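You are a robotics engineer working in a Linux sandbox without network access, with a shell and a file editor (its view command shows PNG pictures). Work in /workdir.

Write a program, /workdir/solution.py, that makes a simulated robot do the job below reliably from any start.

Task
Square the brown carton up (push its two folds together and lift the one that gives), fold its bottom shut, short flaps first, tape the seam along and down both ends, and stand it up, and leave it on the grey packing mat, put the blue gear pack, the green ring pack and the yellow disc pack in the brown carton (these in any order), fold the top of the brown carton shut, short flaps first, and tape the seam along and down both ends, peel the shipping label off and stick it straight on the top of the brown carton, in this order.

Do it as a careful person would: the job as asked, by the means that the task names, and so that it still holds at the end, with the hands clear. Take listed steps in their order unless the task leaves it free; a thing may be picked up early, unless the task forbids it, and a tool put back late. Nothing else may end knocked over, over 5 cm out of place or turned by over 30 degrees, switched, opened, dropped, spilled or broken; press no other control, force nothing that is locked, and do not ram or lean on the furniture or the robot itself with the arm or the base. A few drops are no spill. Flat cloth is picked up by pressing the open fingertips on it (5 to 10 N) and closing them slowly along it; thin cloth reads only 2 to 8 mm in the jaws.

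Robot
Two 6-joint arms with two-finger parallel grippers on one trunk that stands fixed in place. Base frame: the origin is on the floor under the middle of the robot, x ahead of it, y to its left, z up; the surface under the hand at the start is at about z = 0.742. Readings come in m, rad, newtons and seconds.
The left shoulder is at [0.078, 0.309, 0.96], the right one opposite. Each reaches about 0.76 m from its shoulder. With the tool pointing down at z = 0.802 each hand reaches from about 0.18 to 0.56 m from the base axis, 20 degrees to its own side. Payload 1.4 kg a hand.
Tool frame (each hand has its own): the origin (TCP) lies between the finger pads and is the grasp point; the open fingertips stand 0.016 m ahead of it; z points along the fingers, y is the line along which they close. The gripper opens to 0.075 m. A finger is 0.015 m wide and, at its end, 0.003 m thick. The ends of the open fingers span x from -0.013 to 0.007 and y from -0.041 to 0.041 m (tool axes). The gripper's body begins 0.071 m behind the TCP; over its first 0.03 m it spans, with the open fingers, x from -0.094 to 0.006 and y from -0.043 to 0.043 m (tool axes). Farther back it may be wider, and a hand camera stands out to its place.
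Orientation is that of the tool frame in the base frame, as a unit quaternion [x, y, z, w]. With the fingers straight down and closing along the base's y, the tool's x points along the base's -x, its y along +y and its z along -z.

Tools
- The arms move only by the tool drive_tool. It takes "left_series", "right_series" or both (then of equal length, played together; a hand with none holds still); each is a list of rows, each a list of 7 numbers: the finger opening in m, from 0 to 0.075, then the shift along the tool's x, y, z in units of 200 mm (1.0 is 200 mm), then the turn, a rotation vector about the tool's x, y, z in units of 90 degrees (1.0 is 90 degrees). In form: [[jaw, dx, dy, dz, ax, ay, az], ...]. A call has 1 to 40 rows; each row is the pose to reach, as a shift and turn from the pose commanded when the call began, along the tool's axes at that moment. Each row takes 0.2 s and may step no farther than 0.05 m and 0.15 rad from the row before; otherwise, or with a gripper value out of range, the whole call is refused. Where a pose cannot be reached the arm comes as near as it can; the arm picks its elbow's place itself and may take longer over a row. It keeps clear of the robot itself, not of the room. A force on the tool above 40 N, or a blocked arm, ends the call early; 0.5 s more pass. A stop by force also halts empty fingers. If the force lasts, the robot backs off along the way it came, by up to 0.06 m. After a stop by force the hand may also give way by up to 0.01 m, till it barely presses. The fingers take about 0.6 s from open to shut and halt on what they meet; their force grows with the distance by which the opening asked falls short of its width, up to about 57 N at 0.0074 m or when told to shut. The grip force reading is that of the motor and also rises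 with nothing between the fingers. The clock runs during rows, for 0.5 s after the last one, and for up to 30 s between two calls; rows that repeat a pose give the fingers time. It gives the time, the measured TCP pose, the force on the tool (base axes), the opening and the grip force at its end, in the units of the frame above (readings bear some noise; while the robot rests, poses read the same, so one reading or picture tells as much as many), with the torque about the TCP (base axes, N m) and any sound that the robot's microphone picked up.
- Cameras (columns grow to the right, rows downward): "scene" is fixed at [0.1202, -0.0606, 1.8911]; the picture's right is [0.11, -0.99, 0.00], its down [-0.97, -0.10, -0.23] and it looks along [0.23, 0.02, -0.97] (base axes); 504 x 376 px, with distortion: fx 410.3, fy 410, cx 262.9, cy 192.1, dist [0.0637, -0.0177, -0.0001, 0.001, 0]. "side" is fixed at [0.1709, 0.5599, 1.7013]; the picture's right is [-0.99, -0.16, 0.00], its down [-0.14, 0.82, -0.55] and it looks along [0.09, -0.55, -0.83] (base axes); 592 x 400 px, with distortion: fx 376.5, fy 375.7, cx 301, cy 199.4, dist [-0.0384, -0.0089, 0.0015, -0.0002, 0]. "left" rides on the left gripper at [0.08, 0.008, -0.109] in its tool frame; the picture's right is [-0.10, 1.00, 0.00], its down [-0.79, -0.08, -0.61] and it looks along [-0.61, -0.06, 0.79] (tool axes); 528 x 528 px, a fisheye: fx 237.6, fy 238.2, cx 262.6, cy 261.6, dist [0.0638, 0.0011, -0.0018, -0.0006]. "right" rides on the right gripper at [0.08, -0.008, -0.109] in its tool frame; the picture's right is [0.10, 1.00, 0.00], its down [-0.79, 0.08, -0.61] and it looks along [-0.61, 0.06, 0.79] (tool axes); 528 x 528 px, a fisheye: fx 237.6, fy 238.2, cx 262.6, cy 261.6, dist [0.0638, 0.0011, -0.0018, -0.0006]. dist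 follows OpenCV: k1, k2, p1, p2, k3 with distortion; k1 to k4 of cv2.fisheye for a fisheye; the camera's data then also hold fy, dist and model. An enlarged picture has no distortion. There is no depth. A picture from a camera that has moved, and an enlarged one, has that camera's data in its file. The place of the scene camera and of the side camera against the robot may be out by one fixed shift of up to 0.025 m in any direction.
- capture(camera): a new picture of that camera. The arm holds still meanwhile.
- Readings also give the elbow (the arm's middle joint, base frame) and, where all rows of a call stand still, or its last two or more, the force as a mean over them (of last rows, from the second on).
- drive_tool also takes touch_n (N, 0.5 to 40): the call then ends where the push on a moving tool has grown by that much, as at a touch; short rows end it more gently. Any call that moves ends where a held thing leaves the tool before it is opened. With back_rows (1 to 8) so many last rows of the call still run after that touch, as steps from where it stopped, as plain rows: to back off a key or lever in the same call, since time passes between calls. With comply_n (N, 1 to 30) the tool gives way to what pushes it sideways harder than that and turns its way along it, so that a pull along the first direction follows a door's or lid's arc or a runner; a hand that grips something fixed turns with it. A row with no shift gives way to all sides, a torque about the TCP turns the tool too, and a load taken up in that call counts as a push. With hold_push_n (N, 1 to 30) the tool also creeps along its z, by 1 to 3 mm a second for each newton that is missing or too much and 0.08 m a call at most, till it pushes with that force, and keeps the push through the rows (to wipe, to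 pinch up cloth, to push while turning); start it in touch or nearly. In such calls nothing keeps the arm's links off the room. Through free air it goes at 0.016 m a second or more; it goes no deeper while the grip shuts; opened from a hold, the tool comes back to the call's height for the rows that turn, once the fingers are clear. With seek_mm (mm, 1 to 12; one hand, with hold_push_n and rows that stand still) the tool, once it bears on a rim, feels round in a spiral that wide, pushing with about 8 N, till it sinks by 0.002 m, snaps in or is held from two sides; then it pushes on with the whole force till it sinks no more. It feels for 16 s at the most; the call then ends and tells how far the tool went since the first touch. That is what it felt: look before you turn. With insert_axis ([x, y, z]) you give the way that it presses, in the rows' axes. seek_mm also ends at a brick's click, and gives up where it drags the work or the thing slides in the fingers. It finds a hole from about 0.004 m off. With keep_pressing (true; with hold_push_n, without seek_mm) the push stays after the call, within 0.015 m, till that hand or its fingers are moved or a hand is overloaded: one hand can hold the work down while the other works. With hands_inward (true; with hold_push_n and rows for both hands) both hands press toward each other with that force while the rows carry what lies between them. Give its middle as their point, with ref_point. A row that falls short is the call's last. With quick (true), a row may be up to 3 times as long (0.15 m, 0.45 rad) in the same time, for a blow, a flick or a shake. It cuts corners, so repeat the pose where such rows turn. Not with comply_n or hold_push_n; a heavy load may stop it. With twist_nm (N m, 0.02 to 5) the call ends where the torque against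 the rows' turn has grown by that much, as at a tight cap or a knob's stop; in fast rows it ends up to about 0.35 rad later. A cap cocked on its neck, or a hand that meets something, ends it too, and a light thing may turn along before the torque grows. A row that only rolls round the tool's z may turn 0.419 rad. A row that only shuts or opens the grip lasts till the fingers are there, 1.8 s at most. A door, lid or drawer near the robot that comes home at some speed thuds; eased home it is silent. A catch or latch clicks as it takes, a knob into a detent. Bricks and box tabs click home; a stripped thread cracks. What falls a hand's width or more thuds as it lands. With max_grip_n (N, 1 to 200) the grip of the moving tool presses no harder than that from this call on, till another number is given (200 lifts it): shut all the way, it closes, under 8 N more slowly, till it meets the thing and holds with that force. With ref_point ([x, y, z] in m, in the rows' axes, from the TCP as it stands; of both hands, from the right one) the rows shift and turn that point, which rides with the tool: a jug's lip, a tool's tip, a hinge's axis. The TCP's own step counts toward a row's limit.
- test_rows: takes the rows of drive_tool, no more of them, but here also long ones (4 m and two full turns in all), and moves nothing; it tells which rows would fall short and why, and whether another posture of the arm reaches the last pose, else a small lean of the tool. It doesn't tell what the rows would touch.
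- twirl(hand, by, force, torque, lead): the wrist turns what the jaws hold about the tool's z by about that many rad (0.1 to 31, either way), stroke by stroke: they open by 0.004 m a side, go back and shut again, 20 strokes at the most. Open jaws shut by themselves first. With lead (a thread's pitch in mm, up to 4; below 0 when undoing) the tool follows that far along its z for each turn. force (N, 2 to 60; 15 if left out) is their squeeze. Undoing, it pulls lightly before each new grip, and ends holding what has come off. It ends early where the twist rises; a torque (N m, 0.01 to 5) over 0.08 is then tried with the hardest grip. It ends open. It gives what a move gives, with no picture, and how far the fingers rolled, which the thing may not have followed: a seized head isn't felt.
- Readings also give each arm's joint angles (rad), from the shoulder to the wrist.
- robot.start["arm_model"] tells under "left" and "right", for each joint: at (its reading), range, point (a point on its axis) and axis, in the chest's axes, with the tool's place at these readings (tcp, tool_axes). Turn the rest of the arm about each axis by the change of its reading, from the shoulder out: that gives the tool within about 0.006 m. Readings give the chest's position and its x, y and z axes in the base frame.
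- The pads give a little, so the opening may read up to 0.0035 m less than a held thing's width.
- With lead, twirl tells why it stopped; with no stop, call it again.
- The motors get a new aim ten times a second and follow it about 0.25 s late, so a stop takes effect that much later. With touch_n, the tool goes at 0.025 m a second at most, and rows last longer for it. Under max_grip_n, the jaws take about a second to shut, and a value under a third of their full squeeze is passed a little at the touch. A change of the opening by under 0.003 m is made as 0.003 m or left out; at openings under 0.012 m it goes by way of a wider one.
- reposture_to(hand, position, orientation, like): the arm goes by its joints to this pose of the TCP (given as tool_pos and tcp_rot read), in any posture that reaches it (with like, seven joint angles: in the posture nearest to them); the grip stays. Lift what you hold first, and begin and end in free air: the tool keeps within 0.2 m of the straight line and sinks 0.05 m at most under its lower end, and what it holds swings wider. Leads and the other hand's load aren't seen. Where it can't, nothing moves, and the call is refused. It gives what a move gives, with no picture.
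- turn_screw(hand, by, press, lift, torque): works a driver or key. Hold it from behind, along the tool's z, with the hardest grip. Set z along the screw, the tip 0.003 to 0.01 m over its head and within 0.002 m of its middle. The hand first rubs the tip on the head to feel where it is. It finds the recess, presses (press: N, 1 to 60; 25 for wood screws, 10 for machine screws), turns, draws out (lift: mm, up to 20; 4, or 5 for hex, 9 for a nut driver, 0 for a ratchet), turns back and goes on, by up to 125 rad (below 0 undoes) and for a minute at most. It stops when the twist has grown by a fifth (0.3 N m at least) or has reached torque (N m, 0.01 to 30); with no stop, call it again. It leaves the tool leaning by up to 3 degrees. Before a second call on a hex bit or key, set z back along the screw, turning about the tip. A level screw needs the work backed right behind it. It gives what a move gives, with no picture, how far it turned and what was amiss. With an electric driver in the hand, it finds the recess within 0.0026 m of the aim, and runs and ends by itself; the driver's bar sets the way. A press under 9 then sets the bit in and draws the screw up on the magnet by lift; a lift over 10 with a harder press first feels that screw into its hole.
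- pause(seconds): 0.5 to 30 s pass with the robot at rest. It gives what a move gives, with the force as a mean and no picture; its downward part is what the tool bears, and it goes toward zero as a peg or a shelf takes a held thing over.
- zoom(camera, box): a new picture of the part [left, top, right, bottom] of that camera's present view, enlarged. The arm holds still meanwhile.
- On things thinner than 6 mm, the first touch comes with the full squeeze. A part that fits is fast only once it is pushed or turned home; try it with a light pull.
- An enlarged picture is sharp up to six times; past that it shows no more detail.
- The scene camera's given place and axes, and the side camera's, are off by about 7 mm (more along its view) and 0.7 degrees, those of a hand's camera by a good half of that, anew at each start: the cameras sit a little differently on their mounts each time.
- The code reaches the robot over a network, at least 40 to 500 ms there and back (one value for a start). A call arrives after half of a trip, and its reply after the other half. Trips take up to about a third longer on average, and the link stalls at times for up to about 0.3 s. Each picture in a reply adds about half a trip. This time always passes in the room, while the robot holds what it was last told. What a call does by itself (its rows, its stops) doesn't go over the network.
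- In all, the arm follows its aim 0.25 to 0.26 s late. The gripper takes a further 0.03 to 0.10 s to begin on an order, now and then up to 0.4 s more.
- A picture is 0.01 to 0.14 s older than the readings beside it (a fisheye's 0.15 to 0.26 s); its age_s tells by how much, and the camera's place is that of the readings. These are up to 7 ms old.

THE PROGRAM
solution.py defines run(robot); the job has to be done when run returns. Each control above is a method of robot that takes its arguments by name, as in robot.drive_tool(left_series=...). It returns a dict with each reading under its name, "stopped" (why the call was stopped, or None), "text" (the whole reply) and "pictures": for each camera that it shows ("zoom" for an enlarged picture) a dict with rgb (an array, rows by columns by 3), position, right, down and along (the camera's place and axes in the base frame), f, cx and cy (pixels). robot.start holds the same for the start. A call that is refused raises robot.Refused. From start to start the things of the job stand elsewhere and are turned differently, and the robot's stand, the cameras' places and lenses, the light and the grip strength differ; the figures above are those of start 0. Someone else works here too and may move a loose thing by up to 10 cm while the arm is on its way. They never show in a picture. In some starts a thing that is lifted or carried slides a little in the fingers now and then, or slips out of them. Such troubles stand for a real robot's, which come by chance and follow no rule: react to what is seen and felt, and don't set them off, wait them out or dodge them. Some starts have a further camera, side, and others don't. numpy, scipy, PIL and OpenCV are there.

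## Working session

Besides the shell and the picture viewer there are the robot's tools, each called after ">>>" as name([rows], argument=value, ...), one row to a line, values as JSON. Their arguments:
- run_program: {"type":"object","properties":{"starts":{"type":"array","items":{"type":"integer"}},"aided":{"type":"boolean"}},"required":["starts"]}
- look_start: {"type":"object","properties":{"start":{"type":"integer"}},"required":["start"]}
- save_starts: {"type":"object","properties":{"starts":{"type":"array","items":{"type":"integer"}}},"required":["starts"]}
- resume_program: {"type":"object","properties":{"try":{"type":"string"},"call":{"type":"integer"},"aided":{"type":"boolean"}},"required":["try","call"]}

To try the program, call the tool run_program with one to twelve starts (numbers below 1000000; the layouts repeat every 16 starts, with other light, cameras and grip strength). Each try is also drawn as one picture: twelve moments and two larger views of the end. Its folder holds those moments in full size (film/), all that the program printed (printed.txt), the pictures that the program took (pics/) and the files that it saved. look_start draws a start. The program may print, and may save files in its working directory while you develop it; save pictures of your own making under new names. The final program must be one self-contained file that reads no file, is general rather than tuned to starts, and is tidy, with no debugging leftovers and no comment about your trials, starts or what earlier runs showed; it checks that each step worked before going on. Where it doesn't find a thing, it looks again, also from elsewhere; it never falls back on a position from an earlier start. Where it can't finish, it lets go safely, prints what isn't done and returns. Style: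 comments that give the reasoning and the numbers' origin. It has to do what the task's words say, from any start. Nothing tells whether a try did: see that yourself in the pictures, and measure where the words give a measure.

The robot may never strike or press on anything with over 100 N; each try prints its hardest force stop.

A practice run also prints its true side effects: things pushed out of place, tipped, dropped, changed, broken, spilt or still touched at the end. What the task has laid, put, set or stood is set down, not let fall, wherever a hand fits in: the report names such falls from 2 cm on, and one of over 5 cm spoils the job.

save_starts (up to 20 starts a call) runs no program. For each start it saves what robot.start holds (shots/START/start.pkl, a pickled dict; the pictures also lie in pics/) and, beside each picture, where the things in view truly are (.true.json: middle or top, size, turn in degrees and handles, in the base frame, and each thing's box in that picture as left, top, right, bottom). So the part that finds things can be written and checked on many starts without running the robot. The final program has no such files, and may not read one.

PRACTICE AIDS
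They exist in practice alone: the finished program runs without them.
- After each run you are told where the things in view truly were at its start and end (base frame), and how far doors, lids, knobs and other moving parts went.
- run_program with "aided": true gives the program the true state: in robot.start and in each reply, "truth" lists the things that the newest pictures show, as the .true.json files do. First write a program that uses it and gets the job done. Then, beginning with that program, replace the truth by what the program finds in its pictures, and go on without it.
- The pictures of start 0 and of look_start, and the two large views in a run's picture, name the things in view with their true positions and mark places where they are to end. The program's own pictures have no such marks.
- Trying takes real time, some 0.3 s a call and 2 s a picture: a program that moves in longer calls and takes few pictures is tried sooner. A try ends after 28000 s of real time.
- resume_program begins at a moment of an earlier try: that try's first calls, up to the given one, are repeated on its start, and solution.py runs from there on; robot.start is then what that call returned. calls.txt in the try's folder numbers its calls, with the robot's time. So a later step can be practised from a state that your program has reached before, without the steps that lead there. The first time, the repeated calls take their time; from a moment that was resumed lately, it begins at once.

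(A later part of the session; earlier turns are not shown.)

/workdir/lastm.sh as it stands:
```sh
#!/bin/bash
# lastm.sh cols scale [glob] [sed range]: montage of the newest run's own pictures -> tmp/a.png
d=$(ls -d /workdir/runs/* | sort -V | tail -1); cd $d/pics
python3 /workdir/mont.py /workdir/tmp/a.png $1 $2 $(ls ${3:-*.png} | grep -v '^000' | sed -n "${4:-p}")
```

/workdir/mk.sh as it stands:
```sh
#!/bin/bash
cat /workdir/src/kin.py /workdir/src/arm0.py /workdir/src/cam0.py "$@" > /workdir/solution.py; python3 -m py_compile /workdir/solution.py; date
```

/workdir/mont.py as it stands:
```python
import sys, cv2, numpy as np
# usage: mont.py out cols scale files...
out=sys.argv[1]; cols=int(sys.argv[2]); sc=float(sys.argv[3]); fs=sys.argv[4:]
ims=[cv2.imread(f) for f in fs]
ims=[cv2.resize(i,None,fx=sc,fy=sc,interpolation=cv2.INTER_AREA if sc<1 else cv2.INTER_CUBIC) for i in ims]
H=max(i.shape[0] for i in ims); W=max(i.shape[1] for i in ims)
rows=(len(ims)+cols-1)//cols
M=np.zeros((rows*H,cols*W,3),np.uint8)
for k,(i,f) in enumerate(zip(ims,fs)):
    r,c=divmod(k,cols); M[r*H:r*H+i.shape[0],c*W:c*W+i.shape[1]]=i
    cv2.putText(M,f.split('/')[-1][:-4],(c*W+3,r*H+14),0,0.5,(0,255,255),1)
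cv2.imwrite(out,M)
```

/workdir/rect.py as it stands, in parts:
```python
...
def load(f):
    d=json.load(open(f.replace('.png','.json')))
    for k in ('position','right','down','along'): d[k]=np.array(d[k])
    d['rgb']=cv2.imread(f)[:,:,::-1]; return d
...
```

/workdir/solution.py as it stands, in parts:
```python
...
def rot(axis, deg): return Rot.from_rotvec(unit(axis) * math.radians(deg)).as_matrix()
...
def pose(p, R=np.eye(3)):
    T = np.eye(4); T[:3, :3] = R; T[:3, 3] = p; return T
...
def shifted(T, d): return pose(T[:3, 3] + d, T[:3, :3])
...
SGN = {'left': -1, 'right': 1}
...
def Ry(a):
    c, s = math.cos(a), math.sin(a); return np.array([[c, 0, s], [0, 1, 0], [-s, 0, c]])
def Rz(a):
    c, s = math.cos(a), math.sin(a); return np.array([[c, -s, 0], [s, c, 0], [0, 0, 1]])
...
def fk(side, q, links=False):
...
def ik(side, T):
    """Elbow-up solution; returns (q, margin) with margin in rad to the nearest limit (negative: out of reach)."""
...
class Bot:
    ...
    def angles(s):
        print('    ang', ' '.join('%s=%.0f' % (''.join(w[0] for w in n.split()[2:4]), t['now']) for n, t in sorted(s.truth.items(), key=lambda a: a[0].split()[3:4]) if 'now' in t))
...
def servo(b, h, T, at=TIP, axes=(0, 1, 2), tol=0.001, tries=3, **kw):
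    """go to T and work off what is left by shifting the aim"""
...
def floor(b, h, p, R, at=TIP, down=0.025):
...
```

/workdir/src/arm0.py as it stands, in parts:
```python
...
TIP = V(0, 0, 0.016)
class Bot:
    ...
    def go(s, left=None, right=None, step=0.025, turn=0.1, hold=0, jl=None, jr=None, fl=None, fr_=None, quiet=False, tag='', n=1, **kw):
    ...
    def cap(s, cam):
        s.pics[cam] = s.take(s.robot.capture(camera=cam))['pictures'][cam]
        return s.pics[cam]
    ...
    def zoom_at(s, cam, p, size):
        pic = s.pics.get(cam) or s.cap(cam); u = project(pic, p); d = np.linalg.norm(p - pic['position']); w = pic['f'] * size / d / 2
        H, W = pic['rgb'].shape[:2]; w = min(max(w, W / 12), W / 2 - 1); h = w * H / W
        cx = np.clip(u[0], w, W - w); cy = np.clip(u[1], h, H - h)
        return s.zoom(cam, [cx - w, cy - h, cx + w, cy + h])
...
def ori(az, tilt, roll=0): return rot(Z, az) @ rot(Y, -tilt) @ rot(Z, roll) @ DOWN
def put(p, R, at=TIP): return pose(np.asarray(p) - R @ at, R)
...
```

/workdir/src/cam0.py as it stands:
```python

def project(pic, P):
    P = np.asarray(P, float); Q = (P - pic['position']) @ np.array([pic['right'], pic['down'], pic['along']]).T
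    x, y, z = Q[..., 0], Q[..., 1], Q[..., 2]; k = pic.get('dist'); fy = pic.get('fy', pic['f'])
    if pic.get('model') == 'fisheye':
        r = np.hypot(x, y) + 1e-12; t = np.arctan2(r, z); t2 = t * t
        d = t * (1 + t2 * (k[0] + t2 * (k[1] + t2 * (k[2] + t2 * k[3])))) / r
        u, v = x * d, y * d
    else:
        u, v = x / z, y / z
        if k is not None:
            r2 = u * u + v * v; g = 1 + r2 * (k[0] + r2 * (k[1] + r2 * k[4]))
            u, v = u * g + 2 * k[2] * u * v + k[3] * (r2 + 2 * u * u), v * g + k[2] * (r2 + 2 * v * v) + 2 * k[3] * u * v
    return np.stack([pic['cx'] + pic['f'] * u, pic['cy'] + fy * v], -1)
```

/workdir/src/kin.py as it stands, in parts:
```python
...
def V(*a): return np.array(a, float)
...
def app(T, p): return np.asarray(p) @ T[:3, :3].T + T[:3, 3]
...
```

>>> run_program(starts=[11], aided=true)

```text
start 11: the program ran to its end; ended at 41 s after 35 calls; force stops 0; side effects: pk carton left bottom is still touched; picture: runs/017_start11/film.png
truly, at the start (base frame, m): grey packing mat top [0.435, -0.25, 0.742], turned -90.0 degrees; blue gear pack middle [0.463, 0.026, 0.754], turned 147.0 degrees; brown carton inside top [0.39, -0.175, 0.82], turned -90.0 degrees; green ring pack middle [0.295, 0.127, 0.755], turned 146.0 degrees; yellow disc pack middle [0.442, 0.16, 0.754], turned -160.0 degrees; shipping label middle [0.531, 0.06, 0.815], turned -90.0 degrees; brown carton front bottom flap middle [0.346, -0.175, 0.744], turned to 0.0 degrees (shut 90.0, open 0.0); brown carton left bottom flap middle [0.35, -0.14, 0.75], turned to 0.0 degrees (shut 90.0, open 0.0); brown carton left wall middle [0.435, -0.14, 0.75], turned to 2.0 degrees (shut 90.0, open 0.0); brown carton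 back bottom flap middle [0.346, -0.325, 0.753], turned to 0.0 degrees (shut 90.0, open 0.0); brown carton back wall middle [0.435, -0.325, 0.753], turned to 178.0 degrees (shut 90.0, open 0.0); brown carton right bottom flap middle [0.35, -0.36, 0.746], turned to -0.0 degrees (shut 90.0, open 0.0); brown carton left top flap middle [0.52, -0.14, 0.75], turned to 0.0 degrees (shut 90.0, open 0.0); brown carton front top flap middle [0.524, -0.175, 0.744], turned to 0.0 degrees (shut 90.0, open 0.0); brown carton right wall middle [0.435, -0.36, 0.746], turned to 2.0 degrees (shut 90.0, open 0.0); brown carton back top flap middle [0.524, -0.325, 0.753], turned to 0.0 degrees (shut 90.0, open 0.0)
truly, at the end (base frame, m): brown carton middle [0.435, -0.175, 0.744], turned -90.0 degrees; grey packing mat top [0.435, -0.25, 0.742], turned -90.0 degrees; blue gear pack middle [0.463, 0.026, 0.754], turned 147.0 degrees; brown carton inside top [0.391, -0.175, 0.82], turned -90.0 degrees; green ring pack middle [0.295, 0.127, 0.755], turned 146.0 degrees; yellow disc pack middle [0.442, 0.16, 0.754], turned -160.0 degrees; shipping label middle [0.531, 0.06, 0.815], turned -90.0 degrees; brown carton front bottom flap middle [0.346, -0.175, 0.744], turned to -0.1 degrees (shut 90.0, open 0.0); brown carton left bottom flap middle [0.35, -0.14, 0.75], turned to 0.5 degrees (shut 90.0, open 0.0); brown carton left wall middle [0.435, -0.14, 0.75], turned to 2.0 degrees (shut 90.0, open 0.0); brown carton right wall middle [0.435, -0.36, 0.746], turned to 2.0 degrees (shut 90.0, open 0.0); brown carton back wall middle [0.435, -0.325, 0.753], turned to 178.0 degrees (shut 90.0, open 0.0); brown carton back bottom flap middle [0.346, -0.325, 0.753], turned to 0.0 degrees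 (shut 90.0, open 0.0); brown carton right top flap middle [0.52, -0.36, 0.746], turned to -0.0 degrees (shut 90.0, open 0.0); brown carton right bottom flap middle [0.35, -0.36, 0.746], turned to -0.0 degrees (shut 90.0, open 0.0); brown carton back top flap middle [0.524, -0.325, 0.753], turned to 0.0 degrees (shut 90.0, open 0.0)
truly, parts that move: brown carton front bottom flap turns from 90 (shut) to 0 (open) degrees: 0 at the start, -0.1 to 0 on the way, -0.1 at the end; brown carton left bottom flap turns from 90 (shut) to 0 (open) degrees: 0 at the start, 0 to 0.5 on the way, 0.5 at the end; brown carton left wall turns from 90 (shut) to 0 (open) degrees: 2 at the start, 2 to 2 on the way, 2 at the end; brown carton back bottom flap turns from 90 (shut) to 0 (open) degrees: 0 at the start, 0 to 0 on the way, 0 at the end; brown carton back wall turns from 90 (shut) to 0 (open) degrees: 178 at the start, 178 to 178 on the way, 178 at the end; brown carton right bottom flap turns from 90 (shut) to 0 (open) degrees: -0 at the start, -0 to -0 on the way, -0 at the end; brown carton left top flap turns from 90 (shut) to 0 (open) degrees: 0 at the start, 0 to 0 on the way, 0 at the end; brown carton front top flap turns from 90 (shut) to 0 (open) degrees: 0 at the start, 0 to 0 on the way, 0 at the end
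t7.3  l [0.288 -0.172 0.883] e [-0 4 0] [0 0 1] push [0 -1 -0] F [0 -1 2] g30.5
t7.3  r [0.436 -0.446 0.918] e [-2 0 -1] [-1 0 0] push [0 -0 1] F [-4 4 -1] g75.0
   >> ["left hand out of reach, approached as far as the arm can: row 4 (row 4: the arm would meet the robot's body; short by 0.004 m and 0.0 rad)"]
   >> ["left hand out of reach, approached as far as the arm can: row 8 (row 8: the arm would meet the robot's body; short by 0.005 m and 0.0 rad)"]
   >> ["left hand out of reach, approached as far as the arm can: row 1 (row 1: the arm would meet the robot's body; short by 0.018 m and 0.035 rad)"]
   >> ["left hand out of reach, approached as far as the arm can: row 1 (row 1: the arm would meet the robot's body; short by 0.018 m and 0.035 rad)"]
   floor left [0.7604 0.7609 0.7608] [0.8 1.6 2.2] [-1.5922  1.9858  2.7824]
t14.2  l [0.288 -0.196 0.792] e [0 1 -16] [0 -1 1] push [-1 1 0] F [1 -4 -1] g30.5
t15.3  l [0.291 -0.194 0.786] e [-2 2 -8] [0 -0 1] push [1 -0 -1] F [1 1 2] g30.5
   servo left [-0.8  1.7 -2.7] [ 0.   0.  14.6]
t21.4  l [0.321 -0.195 0.799] e [-2 1 -8] [0 -1 1] push [1 0 -1] F [-2 3 1] g30.5
t23.6  l [0.316 -0.194 0.785] e [-7 2 -17] [1 1 -0] push [0 1 -6] F [-2 1 8] g30.2
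    ang fb=-0 lb=0 bb=0 rb=-0 lt=0 ft=0 bt=0 rt=-0 lw=2 bw=178 rw=2
    brown carton back wall {'centre': [0.435, -0.325, 0.753], 'axis': [-1.0, 0.0, 0.0], 'pivot': [0.435, -0.435, 0.751], 'now': 178.0}
    brown carton right wall {'centre': [0.435, -0.36, 0.746], 'axis': [-1.0, 0.0, 0.0], 'pivot': [0.435, -0.285, 0.745], 'now': 2.0}
   floor right [0.7629 0.7626 0.7624] [-3.7 -0.9 11.9] [ 1.5846  0.7056 -7.3025]
t31.2  r [0.441 -0.437 0.806] e [3 4 1] [3 -0 -1] push [-1 -0 -2] F [-0 1 -1] g74.9
t33.7  r [0.439 -0.402 0.802] e [0 4 -2] [2 -0 -0] push [-1 -0 -2] F [3 -3 -2] g75.0
t35.9  r [0.437 -0.399 0.825] e [-1 5 -2] [3 0 -1] push [-0 -0 -2] F [0 -1 -3] g75.0
    ang fb=-0 lb=0 bb=0 rb=-0 lt=0 ft=0 bt=0 rt=-0 lw=2 bw=178 rw=2
t38.0  r [0.436 -0.391 0.850] e [-2 5 -3] [3 1 -0] push [-0 -0 -2] F [-1 -0 -2] g75.0
    ang fb=-0 lb=0 bb=0 rb=-0 lt=0 ft=0 bt=0 rt=-0 lw=2 bw=178 rw=2
t40.2  r [0.438 -0.382 0.876] e [-0 4 -1] [2 0 -0] push [-0 -0 -2] F [2 -4 -1] g75.0
    ang fb=-0 lb=0 bb=0 rb=-0 lt=0 ft=0 bt=0 rt=-0 lw=2 bw=178 rw=2
```

```bash
cd /workdir && ./lastm.sh 4 0.8 '*zoom.png'
```

```text
(no output)
```

View /workdir/tmp/a.png

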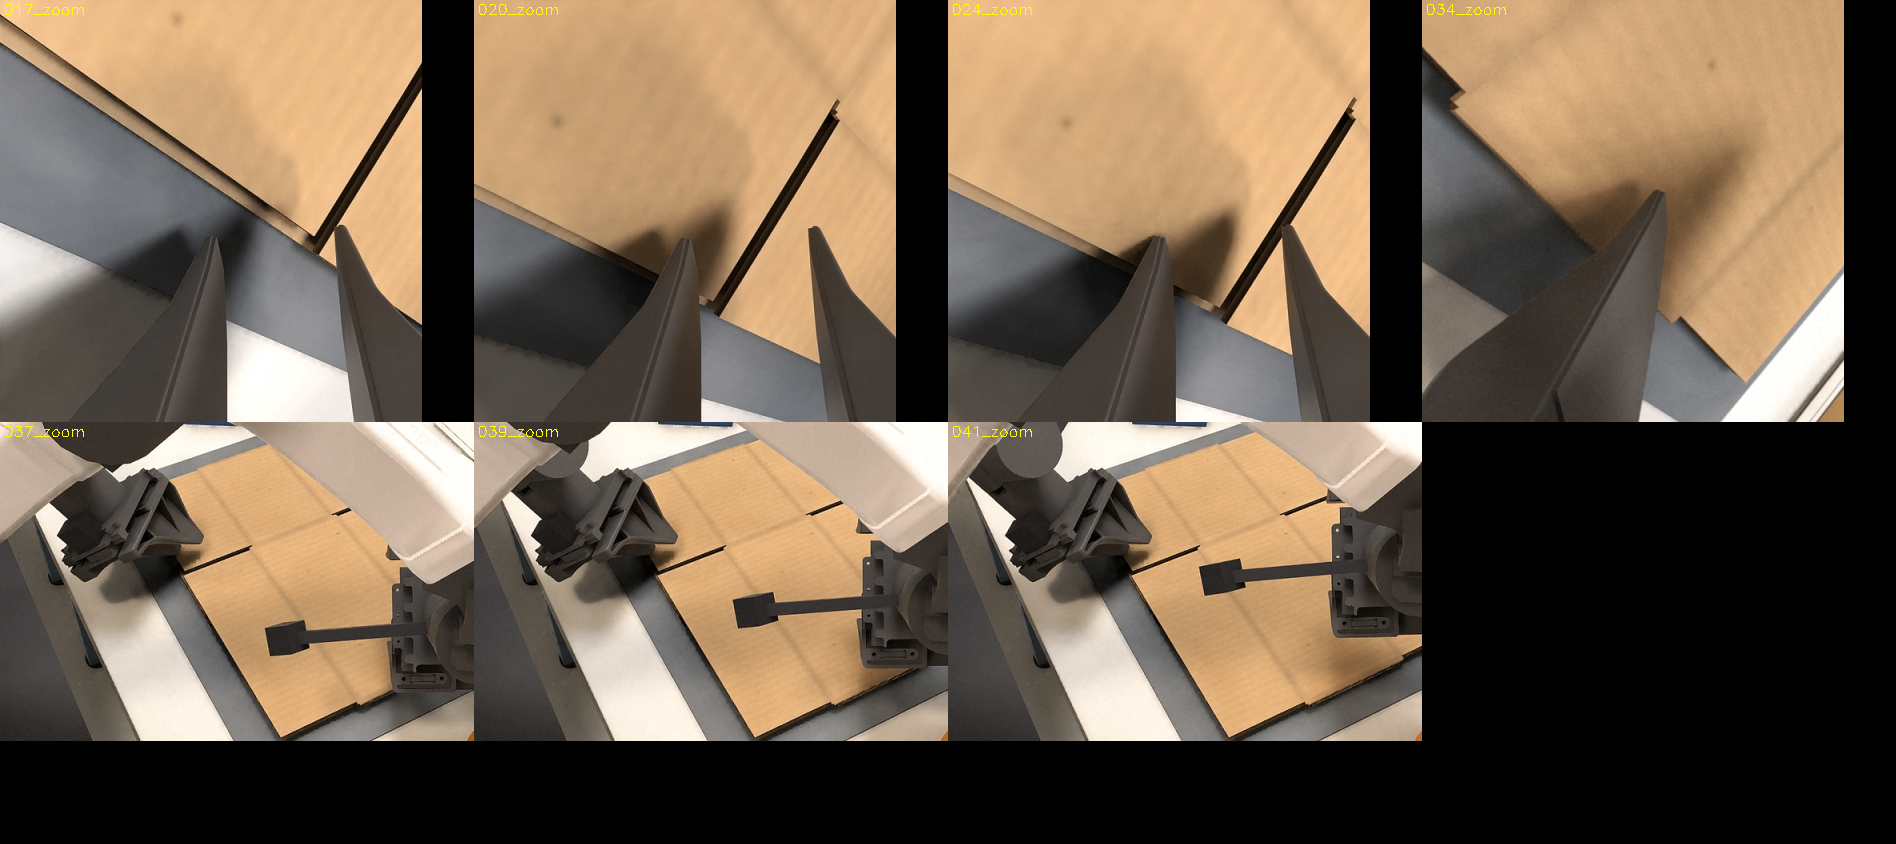

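```bash
cd /workdir && cat > exp/e10.py <<'EOF'

def run(robot):
    b = Bot(robot)
    R = ori(0,0,0)
    for p,name in ((V(0.325,-0.19,0.753),'brown carton left bottom flap'),(V(0.32,-0.26,0.754),'brown carton back bottom flap')):
        b.go(right=put(p+Z*0.03,R), jr=0, quiet=True)
        b.go(right=put(p+Z*0.004,R), step=0.005,hold=1)
        for d,f in ((0,0),(0.004,0),(0.004,3),(0.004,6),(0.004,10),(0.004,16)):
            b.go(right=put(p-Z*d,R), fr_=V(0,0,-f), n=3, hold=1)
            b.cap('right'); print('     ',f,b.truth[name]['now'])
        b.zoom_at('right',app(b.T['right'],TIP),0.1)
        b.go(right=put(p+Z*0.03,R), fr_=V(0,0,0), n=3,hold=1, quiet=True)
        b.cap('right'); print('     off',b.truth[name]['now'])
EOF
./mk.sh exp/e10.py
```

```text
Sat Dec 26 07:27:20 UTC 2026
```

>>> run_program(starts=[11], aided=true)

```text
start 11: the program ran to its end; ended at 35 s after 36 calls; force stops 0; side effects: none; picture: runs/018_start11/film.png
truly, at the start (base frame, m): grey packing mat top [0.435, -0.25, 0.742], turned -90.0 degrees; blue gear pack middle [0.463, 0.026, 0.754], turned 147.0 degrees; brown carton inside top [0.39, -0.175, 0.82], turned -90.0 degrees; green ring pack middle [0.295, 0.127, 0.755], turned 146.0 degrees; yellow disc pack middle [0.442, 0.16, 0.754], turned -160.0 degrees; shipping label middle [0.531, 0.06, 0.815], turned -90.0 degrees; brown carton front bottom flap middle [0.346, -0.175, 0.744], turned to 0.0 degrees (shut 90.0, open 0.0); brown carton left bottom flap middle [0.35, -0.14, 0.75], turned to 0.0 degrees (shut 90.0, open 0.0); brown carton left wall middle [0.435, -0.14, 0.75], turned to 2.0 degrees (shut 90.0, open 0.0); brown carton back bottom flap middle [0.346, -0.325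, 0.753], turned to 0.0 degrees (shut 90.0, open 0.0); brown carton back wall middle [0.435, -0.325, 0.753], turned to 178.0 degrees (shut 90.0, open 0.0); brown carton right bottom flap middle [0.35, -0.36, 0.746], turned to -0.0 degrees (shut 90.0, open 0.0); brown carton left top flap middle [0.52, -0.14, 0.75], turned to 0.0 degrees (shut 90.0, open 0.0); brown carton front top flap middle [0.524, -0.175, 0.744], turned to 0.0 degrees (shut 90.0, open 0.0); brown carton right wall middle [0.435, -0.36, 0.746], turned to 2.0 degrees (shut 90.0, open 0.0); brown carton back top flap middle [0.524, -0.325, 0.753], turned to 0.0 degrees (shut 90.0, open 0.0)
truly, at the end (base frame, m): brown carton middle [0.435, -0.175, 0.744], turned -90.0 degrees; grey packing mat top [0.435, -0.25, 0.742], turned -90.0 degrees; blue gear pack middle [0.463, 0.026, 0.754], turned 147.0 degrees; brown carton inside top [0.39, -0.175, 0.821], turned -90.0 degrees; green ring pack middle [0.295, 0.127, 0.755], turned 146.0 degrees; yellow disc pack middle [0.442, 0.16, 0.754], turned -160.0 degrees; shipping label middle [0.531, 0.06, 0.815], turned -90.0 degrees; brown carton back bottom flap middle [0.346, -0.325, 0.753], turned to 0.6 degrees (shut 90.0, open 0.0); brown carton front bottom flap middle [0.346, -0.175, 0.744], turned to 0.0 degrees (shut 90.0, open 0.0); brown carton right bottom flap middle [0.35, -0.36, 0.746], turned to -0.2 degrees (shut 90.0, open 0.0); brown carton left bottom flap middle [0.35, -0.14, 0.75], turned to 0.3 degrees (shut 90.0, open 0.0); brown carton back wall middle [0.435, -0.325, 0.753], turned to 178.0 degrees (shut 90.0, open 0.0); brown carton right wall middle [0.435, -0.36, 0.746], turned to 2.0 degrees (shut 90.0, open 0.0); brown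 carton left wall middle [0.435, -0.14, 0.75], turned to 2.0 degrees (shut 90.0, open 0.0); brown carton back top flap middle [0.524, -0.325, 0.753], turned to 0.0 degrees (shut 90.0, open 0.0); brown carton right top flap middle [0.52, -0.36, 0.746], turned to -0.0 degrees (shut 90.0, open 0.0)
truly, parts that move: brown carton front bottom flap turns from 90 (shut) to 0 (open) degrees: 0 at the start, 0 to 0 on the way, 0 at the end; brown carton left bottom flap turns from 90 (shut) to 0 (open) degrees: 0 at the start, 0 to 0.6 on the way, 0.3 at the end; brown carton left wall turns from 90 (shut) to 0 (open) degrees: 2 at the start, 2 to 2 on the way, 2 at the end; brown carton back bottom flap turns from 90 (shut) to 0 (open) degrees: 0 at the start, 0 to 0.8 on the way, 0.6 at the end; brown carton back wall turns from 90 (shut) to 0 (open) degrees: 178 at the start, 178 to 178 on the way, 178 at the end; brown carton right bottom flap turns from 90 (shut) to 0 (open) degrees: -0 at the start, -0.3 to -0 on the way, -0.2 at the end; brown carton left top flap turns from 90 (shut) to 0 (open) degrees: 0 at the start, 0 to 0 on the way, 0 at the end; brown carton front top flap turns from 90 (shut) to 0 (open) degrees: 0 at the start, 0 to 0 on the way, 0 at the end
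t6.1  r [0.325 -0.190 0.773] e [0 -0 -0] [0 -0 -0] push [-0 0 0] F [1 -2 1] g0.0
t7.5  r [0.325 -0.190 0.769] e [0 0 0] [0 -0 -0] push [-0 -0 0] F [0 -0 2] g0.0
      0 0.1
t9.3  r [0.325 -0.190 0.768] e [0 0 3] [0 -0 -0] push [-0 0 -2] F [0 -0 6] g0.0
      0 0.4
t11.1  r [0.325 -0.190 0.768] e [0 0 3] [-0 -0 -0] push [-0 0 -5] F [-1 -0 9] g0.0
      3 0.4
t12.8  r [0.325 -0.190 0.768] e [0 -0 3] [-0 -0 -0] push [-0 0 -8] F [0 -1 12] g0.0
      6 0.5
t14.6  r [0.325 -0.190 0.768] e [0 -0 3] [-0 -0 -0] push [-0 0 -12] F [-0 -2 16] g0.0
      10 0.5
t16.4  r [0.325 -0.190 0.767] e [0 -0 2] [-0 -0 -0] push [-0 0 -17] F [0 -2 22] g0.0
      16 0.6
     off 0.4
t22.1  r [0.321 -0.264 0.774] e [1 -4 -0] [-1 -0 0] push [-0 1 0] F [-0 0 2] g0.0
t23.6  r [0.321 -0.264 0.770] e [1 -4 -0] [-1 -0 0] push [-0 1 0] F [0 0 1] g0.0
      0 0.0
t25.3  r [0.321 -0.264 0.769] e [1 -4 3] [-1 -0 0] push [-0 1 -3] F [1 0 6] g0.0
      0 0.6
t27.1  r [0.321 -0.264 0.769] e [1 -4 3] [-1 -0 0] push [-0 1 -6] F [0 1 9] g0.0
      3 0.6
t28.8  r [0.321 -0.264 0.768] e [1 -4 2] [-1 -0 0] push [-0 1 -8] F [1 1 12] g0.0
      6 0.7
t30.6  r [0.321 -0.264 0.768] e [1 -4 2] [-1 -0 0] push [-0 1 -12] F [0 0 16] g0.0
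      10 0.7
t32.3  r [0.320 -0.264 0.768] e [0 -4 2] [-1 -0 0] push [-0 1 -17] F [1 -0 24] g0.0
      16 0.8
     off 0.6
```

```bash
cd /workdir
python3 - <<'EOF'
import json,glob,math
for s in range(16):
    T={}
    for f in glob.glob('shots/%d/pics/*.true.json'%s):
        d=json.load(open(f))
        for t in (d if isinstance(d,list) else d.get('things',d)): T[t['name']]=t
    m=T['grey packing mat']['top']; i=T['brown carton inside']; y=math.radians(i['yaw'])
    a=(math.cos(y),math.sin(y)); bb=(-a[1],a[0])
    c=[i['top'][k]+0.045*bb[k]+0.075*a[k] for k in (0,1)]
    l=T.get('leaflet')
    print(s,m[:2],'flat',[round(c[k]-m[k],3) for k in (0,1)],i['yaw'],'leaf',l and ([round(l['centre'][k]-m[k],3) for k in (0,1)],l['yaw'],l['size'],l['tilt']), [(n[0],[round(T[n]['centre'][k]-m[k],2) for k in (0,1)]) for n in ('blue gear pack','green ring pack','yellow disc pack','shipping label') if n in T], [n for n in T if 'carton' not in n and 'pack' not in n and n not in('leaflet','shipping label','red tape gun')])
EOF
```

```text
0 [0.385, -0.25] flat [-0.031, 0.014] -104.0 leaf None [('b', [-0.04, 0.3]), ('g', [-0.16, 0.35]), ('y', [0.04, 0.33]), ('s', [0.12, 0.38])] []
1 [0.435, -0.3] flat [0.0, 0.0] -90.0 leaf None [('b', [-0.02, 0.48]), ('g', [-0.18, 0.3]), ('y', [-0.01, 0.38]), ('s', [0.1, 0.31])] ['label feeder']
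2 [0.385, -0.3] flat [0.051, -0.054] -101.0 leaf None [('b', [0.06, 0.24]), ('g', [0.04, 0.53]), ('y', [0.02, 0.36]), ('s', [0.17, 0.29])] []
3 [0.485, -0.2] flat [0.009, 0.039] -76.0 leaf None [('b', [0.01, 0.29]), ('g', [-0.16, 0.28]), ('y', [-0.1, 0.49]), ('s', [0.18, 0.26])] ['label feeder']
4 [0.585, -0.25] flat [-0.065, -0.068] -126.0 leaf None [('b', [-0.13, 0.48]), ('g', [-0.11, 0.25]), ('y', [-0.1, 0.34]), ('s', [0.1, 0.32])] []
5 [0.535, -0.35] flat [0.0, -0.0] -90.0 leaf None [('b', [0.04, 0.29]), ('g', [-0.16, 0.32]), ('y', [-0.02, 0.46]), ('s', [0.1, 0.31])] []
6 [0.385, -0.25] flat [-0.073, 0.017] -172.0 leaf None [('b', [-0.02, 0.44]), ('g', [-0.15, 0.29]), ('y', [0.07, 0.32]), ('s', [0.17, 0.31])] ['label feeder']
7 [0.585, -0.3] flat [-0.041, -0.049] -77.0 leaf None [('b', [-0.03, 0.45]), ('g', [-0.17, 0.4]), ('y', [-0.08, 0.26]), ('s', [0.16, 0.32])] []
8 [0.385, -0.2] flat [0.0, 0.0] -90.0 leaf None [('b', [0.01, 0.39]), ('g', [-0.1, 0.27]), ('y', [0.09, 0.43]), ('s', [0.1, 0.31])] ['label feeder']
9 [0.435, -0.25] flat [-0.024, 0.053] -101.0 leaf None [('b', [-0.05, 0.48]), ('g', [0.03, 0.42]), ('y', [0.11, 0.42]), ('s', [0.1, 0.31])] []
10 [0.485, -0.15] flat [0.017, -0.055] -92.0 leaf None [('b', [-0.0, 0.3]), ('g', [-0.14, 0.3]), ('y', [-0.05, 0.39]), ('s', [0.17, 0.23])] []
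11 [0.435, -0.25] flat [0.0, 0.0] -90.0 leaf None [('b', [0.03, 0.28]), ('g', [-0.14, 0.38]), ('y', [0.01, 0.41]), ('s', [0.1, 0.31])] []
12 [0.485, -0.25] flat [0.006, -0.041] -96.0 leaf None [('b', [0.06, 0.33]), ('g', [-0.12, 0.28]), ('y', [-0.05, 0.44]), ('s', [0.17, 0.24])] []
13 [0.485, -0.2] flat [-0.026, -0.011] -59.0 leaf None [('b', [-0.17, 0.25]), ('g', [-0.14, 0.35]), ('y', [0.02, 0.31]), ('s', [0.09, 0.34])] ['label feeder']
14 [0.385, -0.3] flat [-0.036, -0.068] -84.0 leaf None [('b', [0.04, 0.4]), ('g', [-0.14, 0.26]), ('y', [-0.07, 0.39]), ('s', [0.14, 0.27])] []
15 [0.385, -0.25] flat [0.004, -0.011] -117.0 leaf None [('b', [0.04, 0.28]), ('g', [0.11, 0.46]), ('y', [-0.11, 0.38]), ('s', [0.2, 0.23])] []
```

```bash
cd /workdir && cat > src/geo0.py <<'EOF'

def line(a, b, n, r): return [(*(V(*a) + (V(*b) - V(*a)) * u), r) for u in np.linspace(0, 1, n)]
def finger_balls(g, s):
    y = lambda d: s * (g / 2 + d)
    return (line((.005, y(.002), .006), (.007, y(.002), -.05), 5, .002) + line((-.015, y(.002), .004), (-.09, y(.002), -.05), 6, .002)
            + line((.004, y(.006), .003), (.006, y(.033), -.05), 5, .002) + line((-.015, y(.006), .003), (-.06, y(.033), -.05), 5, .002)
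            + line((0, y(.026), -.062), (-.092, y(.026), -.062), 5, .012))
def hand_balls(h, g):
    b = finger_balls(g, 1) + finger_balls(g, -1)
    for y in (-.033, 0, .033): b += line((-.002, y, -.08), (-.086, y, -.08), 4, .012)
    b += line((-.044, 0, -.115), (-.044, 0, -.175), 3, .033) + line((0, 0, -.12), (.06, 0, -.115), 4, .009) + [(.08, -SGN[h] * .008, -.109, .018)]
    return np.array(b)
def balls(h, T, g):
    q, m = ik(h, T); B = hand_balls(h, g).copy(); B[:, :3] = app(T, B[:, :3])
    _, (p1, p2, p3, p4) = fk(h, q, True); yaw = Rz(SGN[h] * q[0])
    x4 = yaw @ Ry(q[1] + q[2] + q[3] - math.pi) @ X; up = yaw @ Ry(q[1] + q[2] - math.pi / 2) @ Z
    A = line(p4 + x4 * .04, p4 + x4 * .075, 2, .034) + line(p3, p3 + x4 * .06, 2, .036) + line(p2 + up * .06, p3, 6, .036) + line(p1 * .5 + p2 * .5, p2, 3, .045)
    return np.vstack([B, A]), m
def box(c, half, R=np.eye(3)): return (np.asarray(c, float), np.asarray(half, float), R)
def gap_to(B, boxes):
    out = {}
    for n, (c, half, R) in boxes.items():
        d = np.abs((B[:, :3] - c) @ R) - half
        out[n] = float((np.linalg.norm(np.maximum(d, 0), axis=1) + np.minimum(d.max(1), 0) - B[:, 3]).min())
    return out
def gap_between(A, B): return float((np.linalg.norm(A[:, None, :3] - B[None, :, :3], axis=2) - A[:, None, 3] - B[None, :, 3]).min())
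def gun_boxes(G):
    R = G[:3, :3]
    return {'handle': box(app(G, V(-.088, -.017, 0)), (.065, .011, .016), R), 'roll': box(app(G, V(.034, .008, 0)), (.05, .05, .029), R), 'head': box(app(G, V(.12, -.04, 0)), (.032, .024, .029), R)}
def world(truth):
    m = V(*truth['grey packing mat']['top'])
    W = {'bar': box((.06, 0, .86), (.12, .42, .033)), 'table': box((m[0] + .2, 0, .7), (.435, 1, .042)),
         'leaflet': box((m[0] + .33, m[1] - .15, .87), (.005, .21, .16), rot(Y, 30))}
    W.update(gun_boxes(pose(V(m[0] - .016, m[1] - .341, .769), rot(Z, 10))))
    for n, t in truth.items():
        if n.endswith('pack'): W[n.split()[0]] = box(t['centre'], V(*t['size']) / 2, rot(Z, t['yaw']))
    t = truth['shipping label']; R = rot(Z, t['yaw'])
    W['feeder'] = box(V(*t['centre']) + R @ V(0, .06, -.0375), (.06, .059, .0375), R)
    return W
def check(h, T, g, W):
    B, m = balls(h, T, g); d = gap_to(B, W); k = sorted(d, key=d.get)[:3]
    return 'm%.2f ' % m + ' '.join('%s %.0f' % (n, d[n] * 1000) for n in k)
def load_truth(s):
    import glob, json
    T = {}
    for f in glob.glob('/workdir/shots/%d/pics/*.true.json' % s):
        d = json.load(open(f))
        for t in (d if isinstance(d, list) else d.get('things', d)): T[t['name']] = t
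    return T
def flat_frame(truth):
    i = truth['brown carton inside']; R = rot(Z, i['yaw']); p = V(*i['top']) + R @ V(0, .045, 0); p[2] = .742
    return pose(p, R), i['yaw']
EOF
sed -i 's#/workdir/src/cam0.py#/workdir/src/cam0.py /workdir/src/geo0.py#' mk.sh
cat > exp/e11.py <<'EOF'

def run(robot):
    b = Bot(robot); C, yaw = flat_frame(b.truth); P = lambda a, bb, z=0: app(C, V(a, bb, z)); A, B = C[:3, 0], C[:3, 1]
    RL = ori(yaw+90-40,40,-90); aL = V(0.006,-0.0165,0.016)
    RR = ori(yaw+90+60,40,-90); aR = V(0.0,-0.0265,0.016)
    b.go(left=put(P(0.02,-0.14,0.12),RL,aL), right=put(P(0.285,0,0.13),RR,aR), jl=0.03, jr=0.05)
    zl = floor(b,'left',P(0.02,-0.15),RL,aL)-0.742
    b.go(left=put(P(0.02,-0.145,zl+0.025),RL,aL))
    servo(b,'left',put(P(0.02,-0.142,zl+0.009),RL,aL),aL,axes=(2,))
    b.zoom_at('left',app(b.T['left'],aL),0.1) if b.cap('left') else 0
    b.go(left=shifted(b.des['left'],B*0.03),step=0.004)
    b.cap('left'); b.zoom_at('left',app(b.T['left'],aL),0.1)
    b.go(left=shifted(b.des['left'],V(0,0,-0.006)),fl=V(0,0,-7),n=4,hold=1)
    b.cap('left'); b.zoom_at('left',app(b.T['left'],aL),0.1)
    b.cap('scene'); b.angles(); C, yaw = flat_frame(b.truth); A, B = C[:3, 0], C[:3, 1]; print(C[:3,3],yaw)
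    zr = floor(b,'right',P(0.28,0),RR,aR)-0.742
    b.go(right=put(P(0.28,0,zr+0.003),RR,aR))
    b.go(right=put(P(0.248,0,zr+0.003),RR,aR),step=0.004)
    b.cap('right'); b.zoom_at('right',app(b.T['right'],aR),0.1)
    for a in (10,20,30):
        s,c=math.sin(math.radians(a)),math.cos(math.radians(a))
        b.go(right=put(P(0.098+0.15*c,0,zr+0.15*s),RR,aR),step=0.005)
        b.zoom_at('side', P(0.1,-0.05,0.03), 0.45); b.angles()
EOF
./mk.sh exp/e11.py; python3 - <<'EOF'
exec(open('/workdir/solution.py').read())
t=load_truth(3); W=world(t); C,yaw=flat_frame(t); P = lambda a, bb, z=0: app(C, V(a, bb, z))
print(check('left',put(P(0.02,-0.15),ori(yaw+50,40,-90),V(0.006,-0.0165,0.016)),0.03,W))
print(check('right',put(P(0.28,0),ori(yaw+150,40,-90),V(0.0,-0.0265,0.016)),0.05,W))
t=load_truth(11); W=world(t)
print(check('left',put(V(0.285,-0.19,0.76),ori(-40,40,-90),V(0.006,-0.0165,0.016)),0.03,W))
print(check('right',put(V(0.43,-0.455,0.762),ori(60,45,-90),V(0.0,-0.039,0.016)),0.075,W))
EOF
```

```text
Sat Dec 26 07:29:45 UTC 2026
m1.04 bar 2 table 5 green 110
m0.08 table 5 roll 25 bar 50
m1.00 bar -30 table 23 green 187
m0.60 roll -14 table 24 head 33
```

>>> run_program(starts=[3], aided=true)

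```text
start 3: the program ran to its end; ended at 32 s after 32 calls; force stops 0; side effects: pk carton right is still touched; pk carton left bottom is still touched; picture: runs/019_start3/film.png
truly, at the start (base frame, m): brown carton middle [0.476, -0.088, 0.744], turned -76.0 degrees; grey packing mat top [0.485, -0.2, 0.742], turned -90.0 degrees; blue gear pack middle [0.498, 0.085, 0.754], turned -175.0 degrees; brown carton inside top [0.432, -0.099, 0.82], turned -76.0 degrees; green ring pack middle [0.328, 0.078, 0.755], turned 153.0 degrees; yellow disc pack middle [0.386, 0.29, 0.754], turned -104.0 degrees; shipping label middle [0.665, 0.059, 0.815], turned -75.0 degrees; brown carton left bottom flap middle [0.385, -0.074, 0.75], turned to 0.0 degrees (shut 90.0, open 0.0); brown carton front bottom flap middle [0.389, -0.109, 0.744], turned to 0.0 degrees (shut 90.0, open 0.0); brown carton left wall middle [0.467, -0.054, 0.75], turned to 2.0 degrees (shut 90.0, open 0.0); brown carton back bottom flap middle [0.425, -0.255, 0.753], turned to 0.0 degrees (shut 90.0, open 0.0); brown carton back wall middle [0.511, -0.234, 0.753], turned to 178.0 degrees (shut 90.0, open 0.0); brown carton left top flap middle [0.55, -0.034, 0.75], turned to 0.0 degrees (shut 90.0, open 0.0); brown carton front top flap middle [0.562, -0.067, 0.744], turned to 0.0 degrees (shut 90.0, open 0.0); brown carton back top flap middle [0.597, -0.213, 0.753], turned to 0.0 degrees (shut 90.0, open 0.0); label feeder middle [0.723, 0.074, 0.777], turned -75.0 degrees
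truly, at the end (base frame, m): grey packing mat top [0.485, -0.2, 0.742], turned -90.0 degrees; blue gear pack middle [0.498, 0.085, 0.754], turned -175.0 degrees; brown carton inside top [0.399, -0.105, 0.847], turned -74.0 degrees; green ring pack middle [0.328, 0.078, 0.755], turned 153.0 degrees; yellow disc pack middle [0.386, 0.29, 0.754], turned -104.0 degrees; shipping label middle [0.665, 0.059, 0.815], turned -75.0 degrees; brown carton front bottom flap middle [0.39, -0.108, 0.759], turned to 0.1 degrees (shut 90.0, open 0.0); brown carton left bottom flap middle [0.381, -0.074, 0.766], turned to 0.4 degrees (shut 90.0, open 0.0); brown carton right wall middle [0.518, -0.264, 0.797], turned to 2.0 degrees (shut 90.0, open 0.0); brown carton back wall middle [0.506, -0.231, 0.803], turned to 178.0 degrees (shut 90.0, open 0.0); brown carton right bottom flap middle [0.443, -0.285, 0.763], turned to -0.0 degrees (shut 90.0, open 0.0); brown carton left wall middle [0.456, -0.053, 0.801], turned to 2.0 degrees (shut 90.0, open 0.0); brown carton back bottom flap middle [0.428, -0.253, 0.767], turned to 0.0 degrees (shut 90.0, open 0.0); brown carton back top flap middle [0.584, -0.208, 0.84], turned to 0.0 degrees (shut 90.0, open 0.0); brown carton front top flap middle [0.546, -0.063, 0.831], turned to -0.0 degrees (shut 90.0, open 0.0); brown carton left top flap middle [0.53, -0.031, 0.836], turned to 0.0 degrees (shut 90.0, open 0.0)
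truly, parts that move: brown carton left bottom flap turns from 90 (shut) to 0 (open) degrees: 0 at the start, 0 to 0.6 on the way, 0.4 at the end; brown carton front bottom flap turns from 90 (shut) to 0 (open) degrees: 0 at the start, -0.1 to 0.1 on the way, 0.1 at the end; brown carton left wall turns from 90 (shut) to 0 (open) degrees: 2 at the start, 2 to 2 on the way, 2 at the end; brown carton back bottom flap turns from 90 (shut) to 0 (open) degrees: 0 at the start, 0 to 0 on the way, 0 at the end; brown carton back wall turns from 90 (shut) to 0 (open) degrees: 178 at the start, 178 to 178 on the way, 178 at the end; brown carton left top flap turns from 90 (shut) to 0 (open) degrees: 0 at the start, 0 to 0 on the way, 0 at the end; brown carton front top flap turns from 90 (shut) to 0 (open) degrees: 0 at the start, 0 to 0 on the way, -0 at the end; brown carton back top flap turns from 90 (shut) to 0 (open) degrees: 0 at the start, 0 to 0 on the way, 0 at the end
  !! reach right -0.145 [-0.3274  1.2987  0.2402  1.6431  0.8736 -0.0629]
t6.3  l [0.342 -0.144 0.885] e [-2 4 -0] [-0 1 1] push [0 -0 0] F [-0 5 0] g29.9
t6.3  r [0.550 -0.359 0.881] e [3 -4 -20] [-2 -4 -0] push [-1 0 1] F [-3 2 0] g49.9
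   floor left [0.7502 0.7471 0.7468] [-3.3  5.2  6.7] [ 2.0718 -1.5368 -4.3989]
t12.6  l [0.338 -0.146 0.784] e [-2 3 -11] [1 0 -0] push [-0 0 1] F [-1 -1 -3] g29.9
t13.6  l [0.339 -0.150 0.780] e [-3 -1 1] [0 0 -0] push [1 -0 -1] F [-1 0 2] g29.9
   servo left [-3.  -1.3  0.9] [0. 0. 0.]
t16.0  l [0.370 -0.142 0.782] e [-1 -1 3] [-0 0 -0] push [1 -0 -0] F [-2 4 1] g29.9
t17.8  l [0.369 -0.142 0.778] e [-3 -1 5] [-0 1 -1] push [1 -0 -8] F [-4 4 12] g29.6
    ang lb=0 fb=-0 bb=0 lt=0 ft=0 bt=0 lw=2 bw=178
[ 0.4767 -0.0881  0.742 ] -76.0
  !! reach right -0.084 [-0.3188  1.3613  0.558   1.2555  0.8733 -0.0517]
   floor right [0.7483 0.742  0.7417] [-5.9  1.7  4. ] [-0.0626 -0.3436 -0.4996]
t24.2  r [0.549 -0.348 0.779] e [2 2 5] [0 -0 -0] push [-0 -0 -0] F [-2 0 1] g49.9
t26.4  r [0.541 -0.329 0.772] e [1 -9 -2] [0 -0 -1] push [0 2 -3] F [4 -7 1] g50.2
t28.2  r [0.539 -0.327 0.778] e [1 -10 -18] [-1 -0 -1] push [-1 2 1] F [6 -6 -4] g50.2
    ang lb=1 fb=-0 bb=0 rb=-0 lt=0 ft=-0 bt=0 rt=-0 lw=2 bw=178 rw=2
t30.2  r [0.540 -0.325 0.801] e [3 -14 -22] [-2 -1 -0] push [-2 2 2] F [7 -4 -4] g50.2
    ang lb=1 fb=-0 bb=0 rb=-0 lt=0 ft=-0 bt=0 rt=-0 lw=2 bw=178 rw=2
t32.0  r [0.540 -0.321 0.820] e [5 -21 -26] [-3 -2 -0] push [-2 4 2] F [5 -6 -4] g50.4
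    ang lb=0 fb=0 bb=0 rb=-0 lt=0 ft=-0 bt=0 rt=-0 lw=2 bw=178 rw=2
```

```bash
cd /workdir && ./lastm.sh 4 0.8 '*zoom.png'; python3 - <<'EOF'
exec(open('/workdir/solution.py').read())
B,m=balls('left',put(V(0.285,-0.19,0.76),ori(-40,40,-90),V(0.006,-0.0165,0.016)),0.03)
c,half,R=world(load_truth(11))['bar']
d=np.abs(B[:,:3]-c)-half; d=np.linalg.norm(np.maximum(d,0),axis=1)+np.minimum(d.max(1),0)-B[:,3]
for i in np.argsort(d)[:4]: print(i,len(B),B[i],d[i])
EOF
```

```text
65 85 [ 0.1833 -0.1699  0.8939  0.033 ] -0.0296014679284778
64 85 [ 0.198  -0.1823  0.871   0.033 ] -0.014961690840874425
66 85 [ 0.1685 -0.1575  0.9169  0.033 ] -0.009079515804447269
55 85 [ 0.1689 -0.2127  0.8229  0.012 ] -0.007934270979594055
```

View /workdir/tmp/a.png

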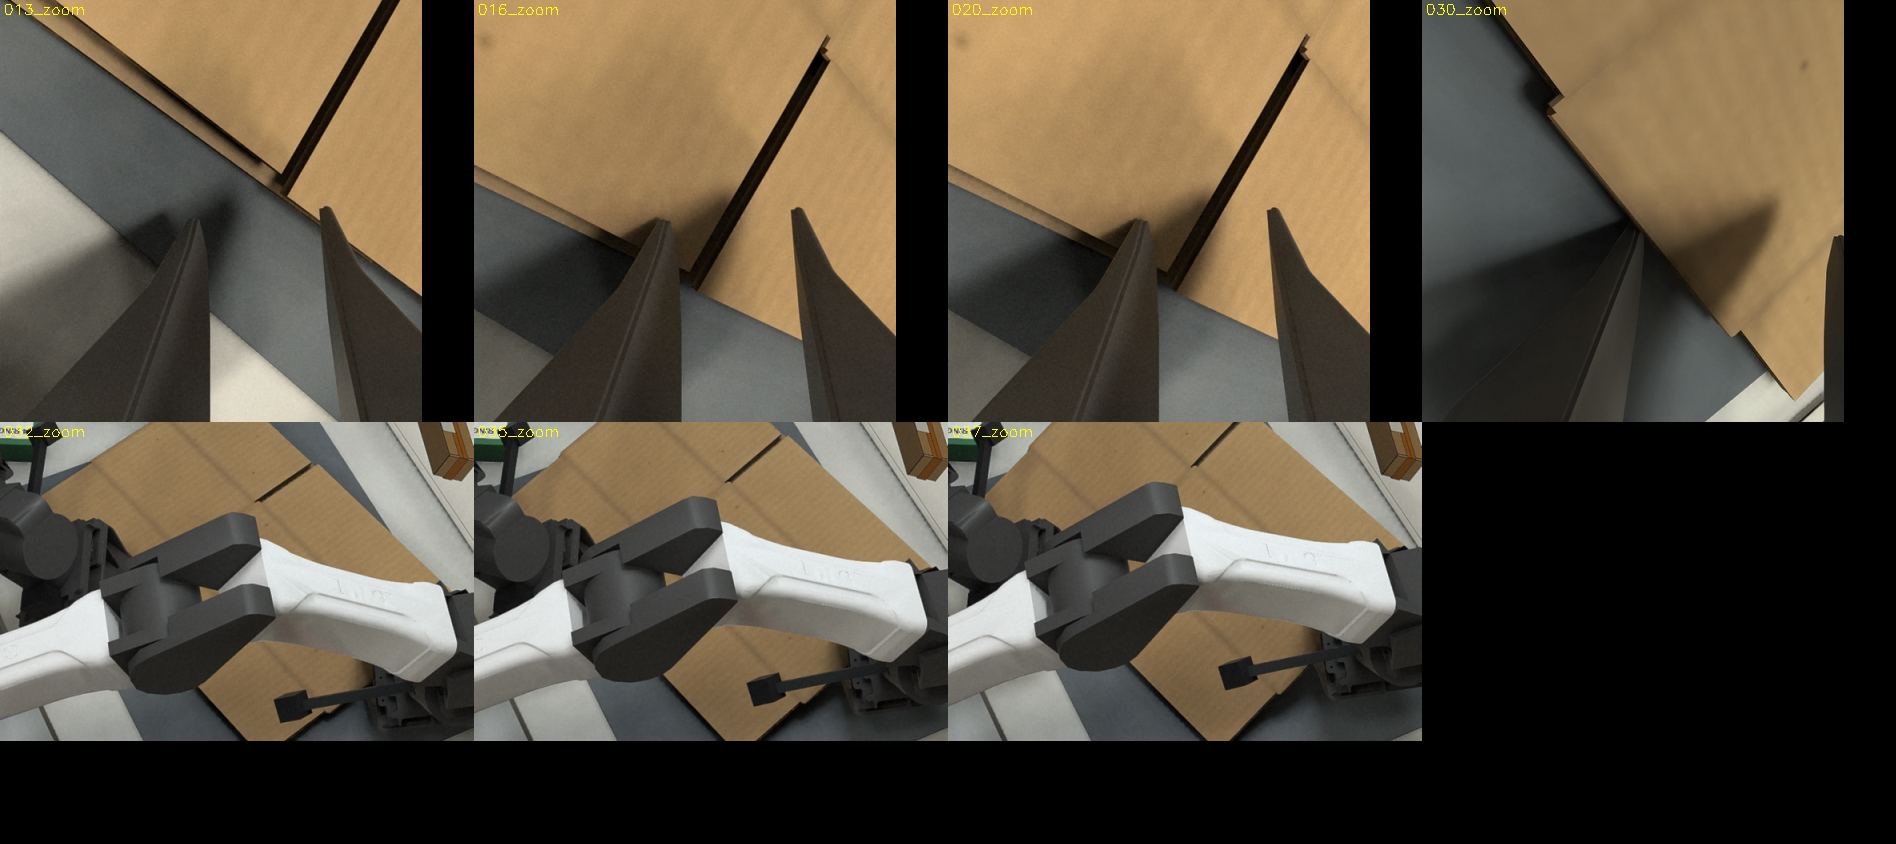

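```bash
cd /workdir && sed -i 's/zl+0.009)/zl+0.005)/; s/ori(yaw+90+60,40,-90)/ori(yaw+90+40,40,-90)/; s/P(0.285,0,0.13)/P(0.285,-0.02,0.08)/; s/P(0.28,0)/P(0.28,-0.03)/; s/P(0.28,0,/P(0.28,-0.03,/; s/P(0.248,0,/P(0.248,-0.03,/; s/0.15\*c,0,/0.15*c,-0.03,/' exp/e11.py && sed -i "s/b.zoom_at('side', P(0.1,-0.05,0.03), 0.45); b.angles()/b.cap('left'); b.cap('scene'); b.angles()/" exp/e11.py && ./mk.sh exp/e11.py
```

```text
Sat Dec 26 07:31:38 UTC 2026
```

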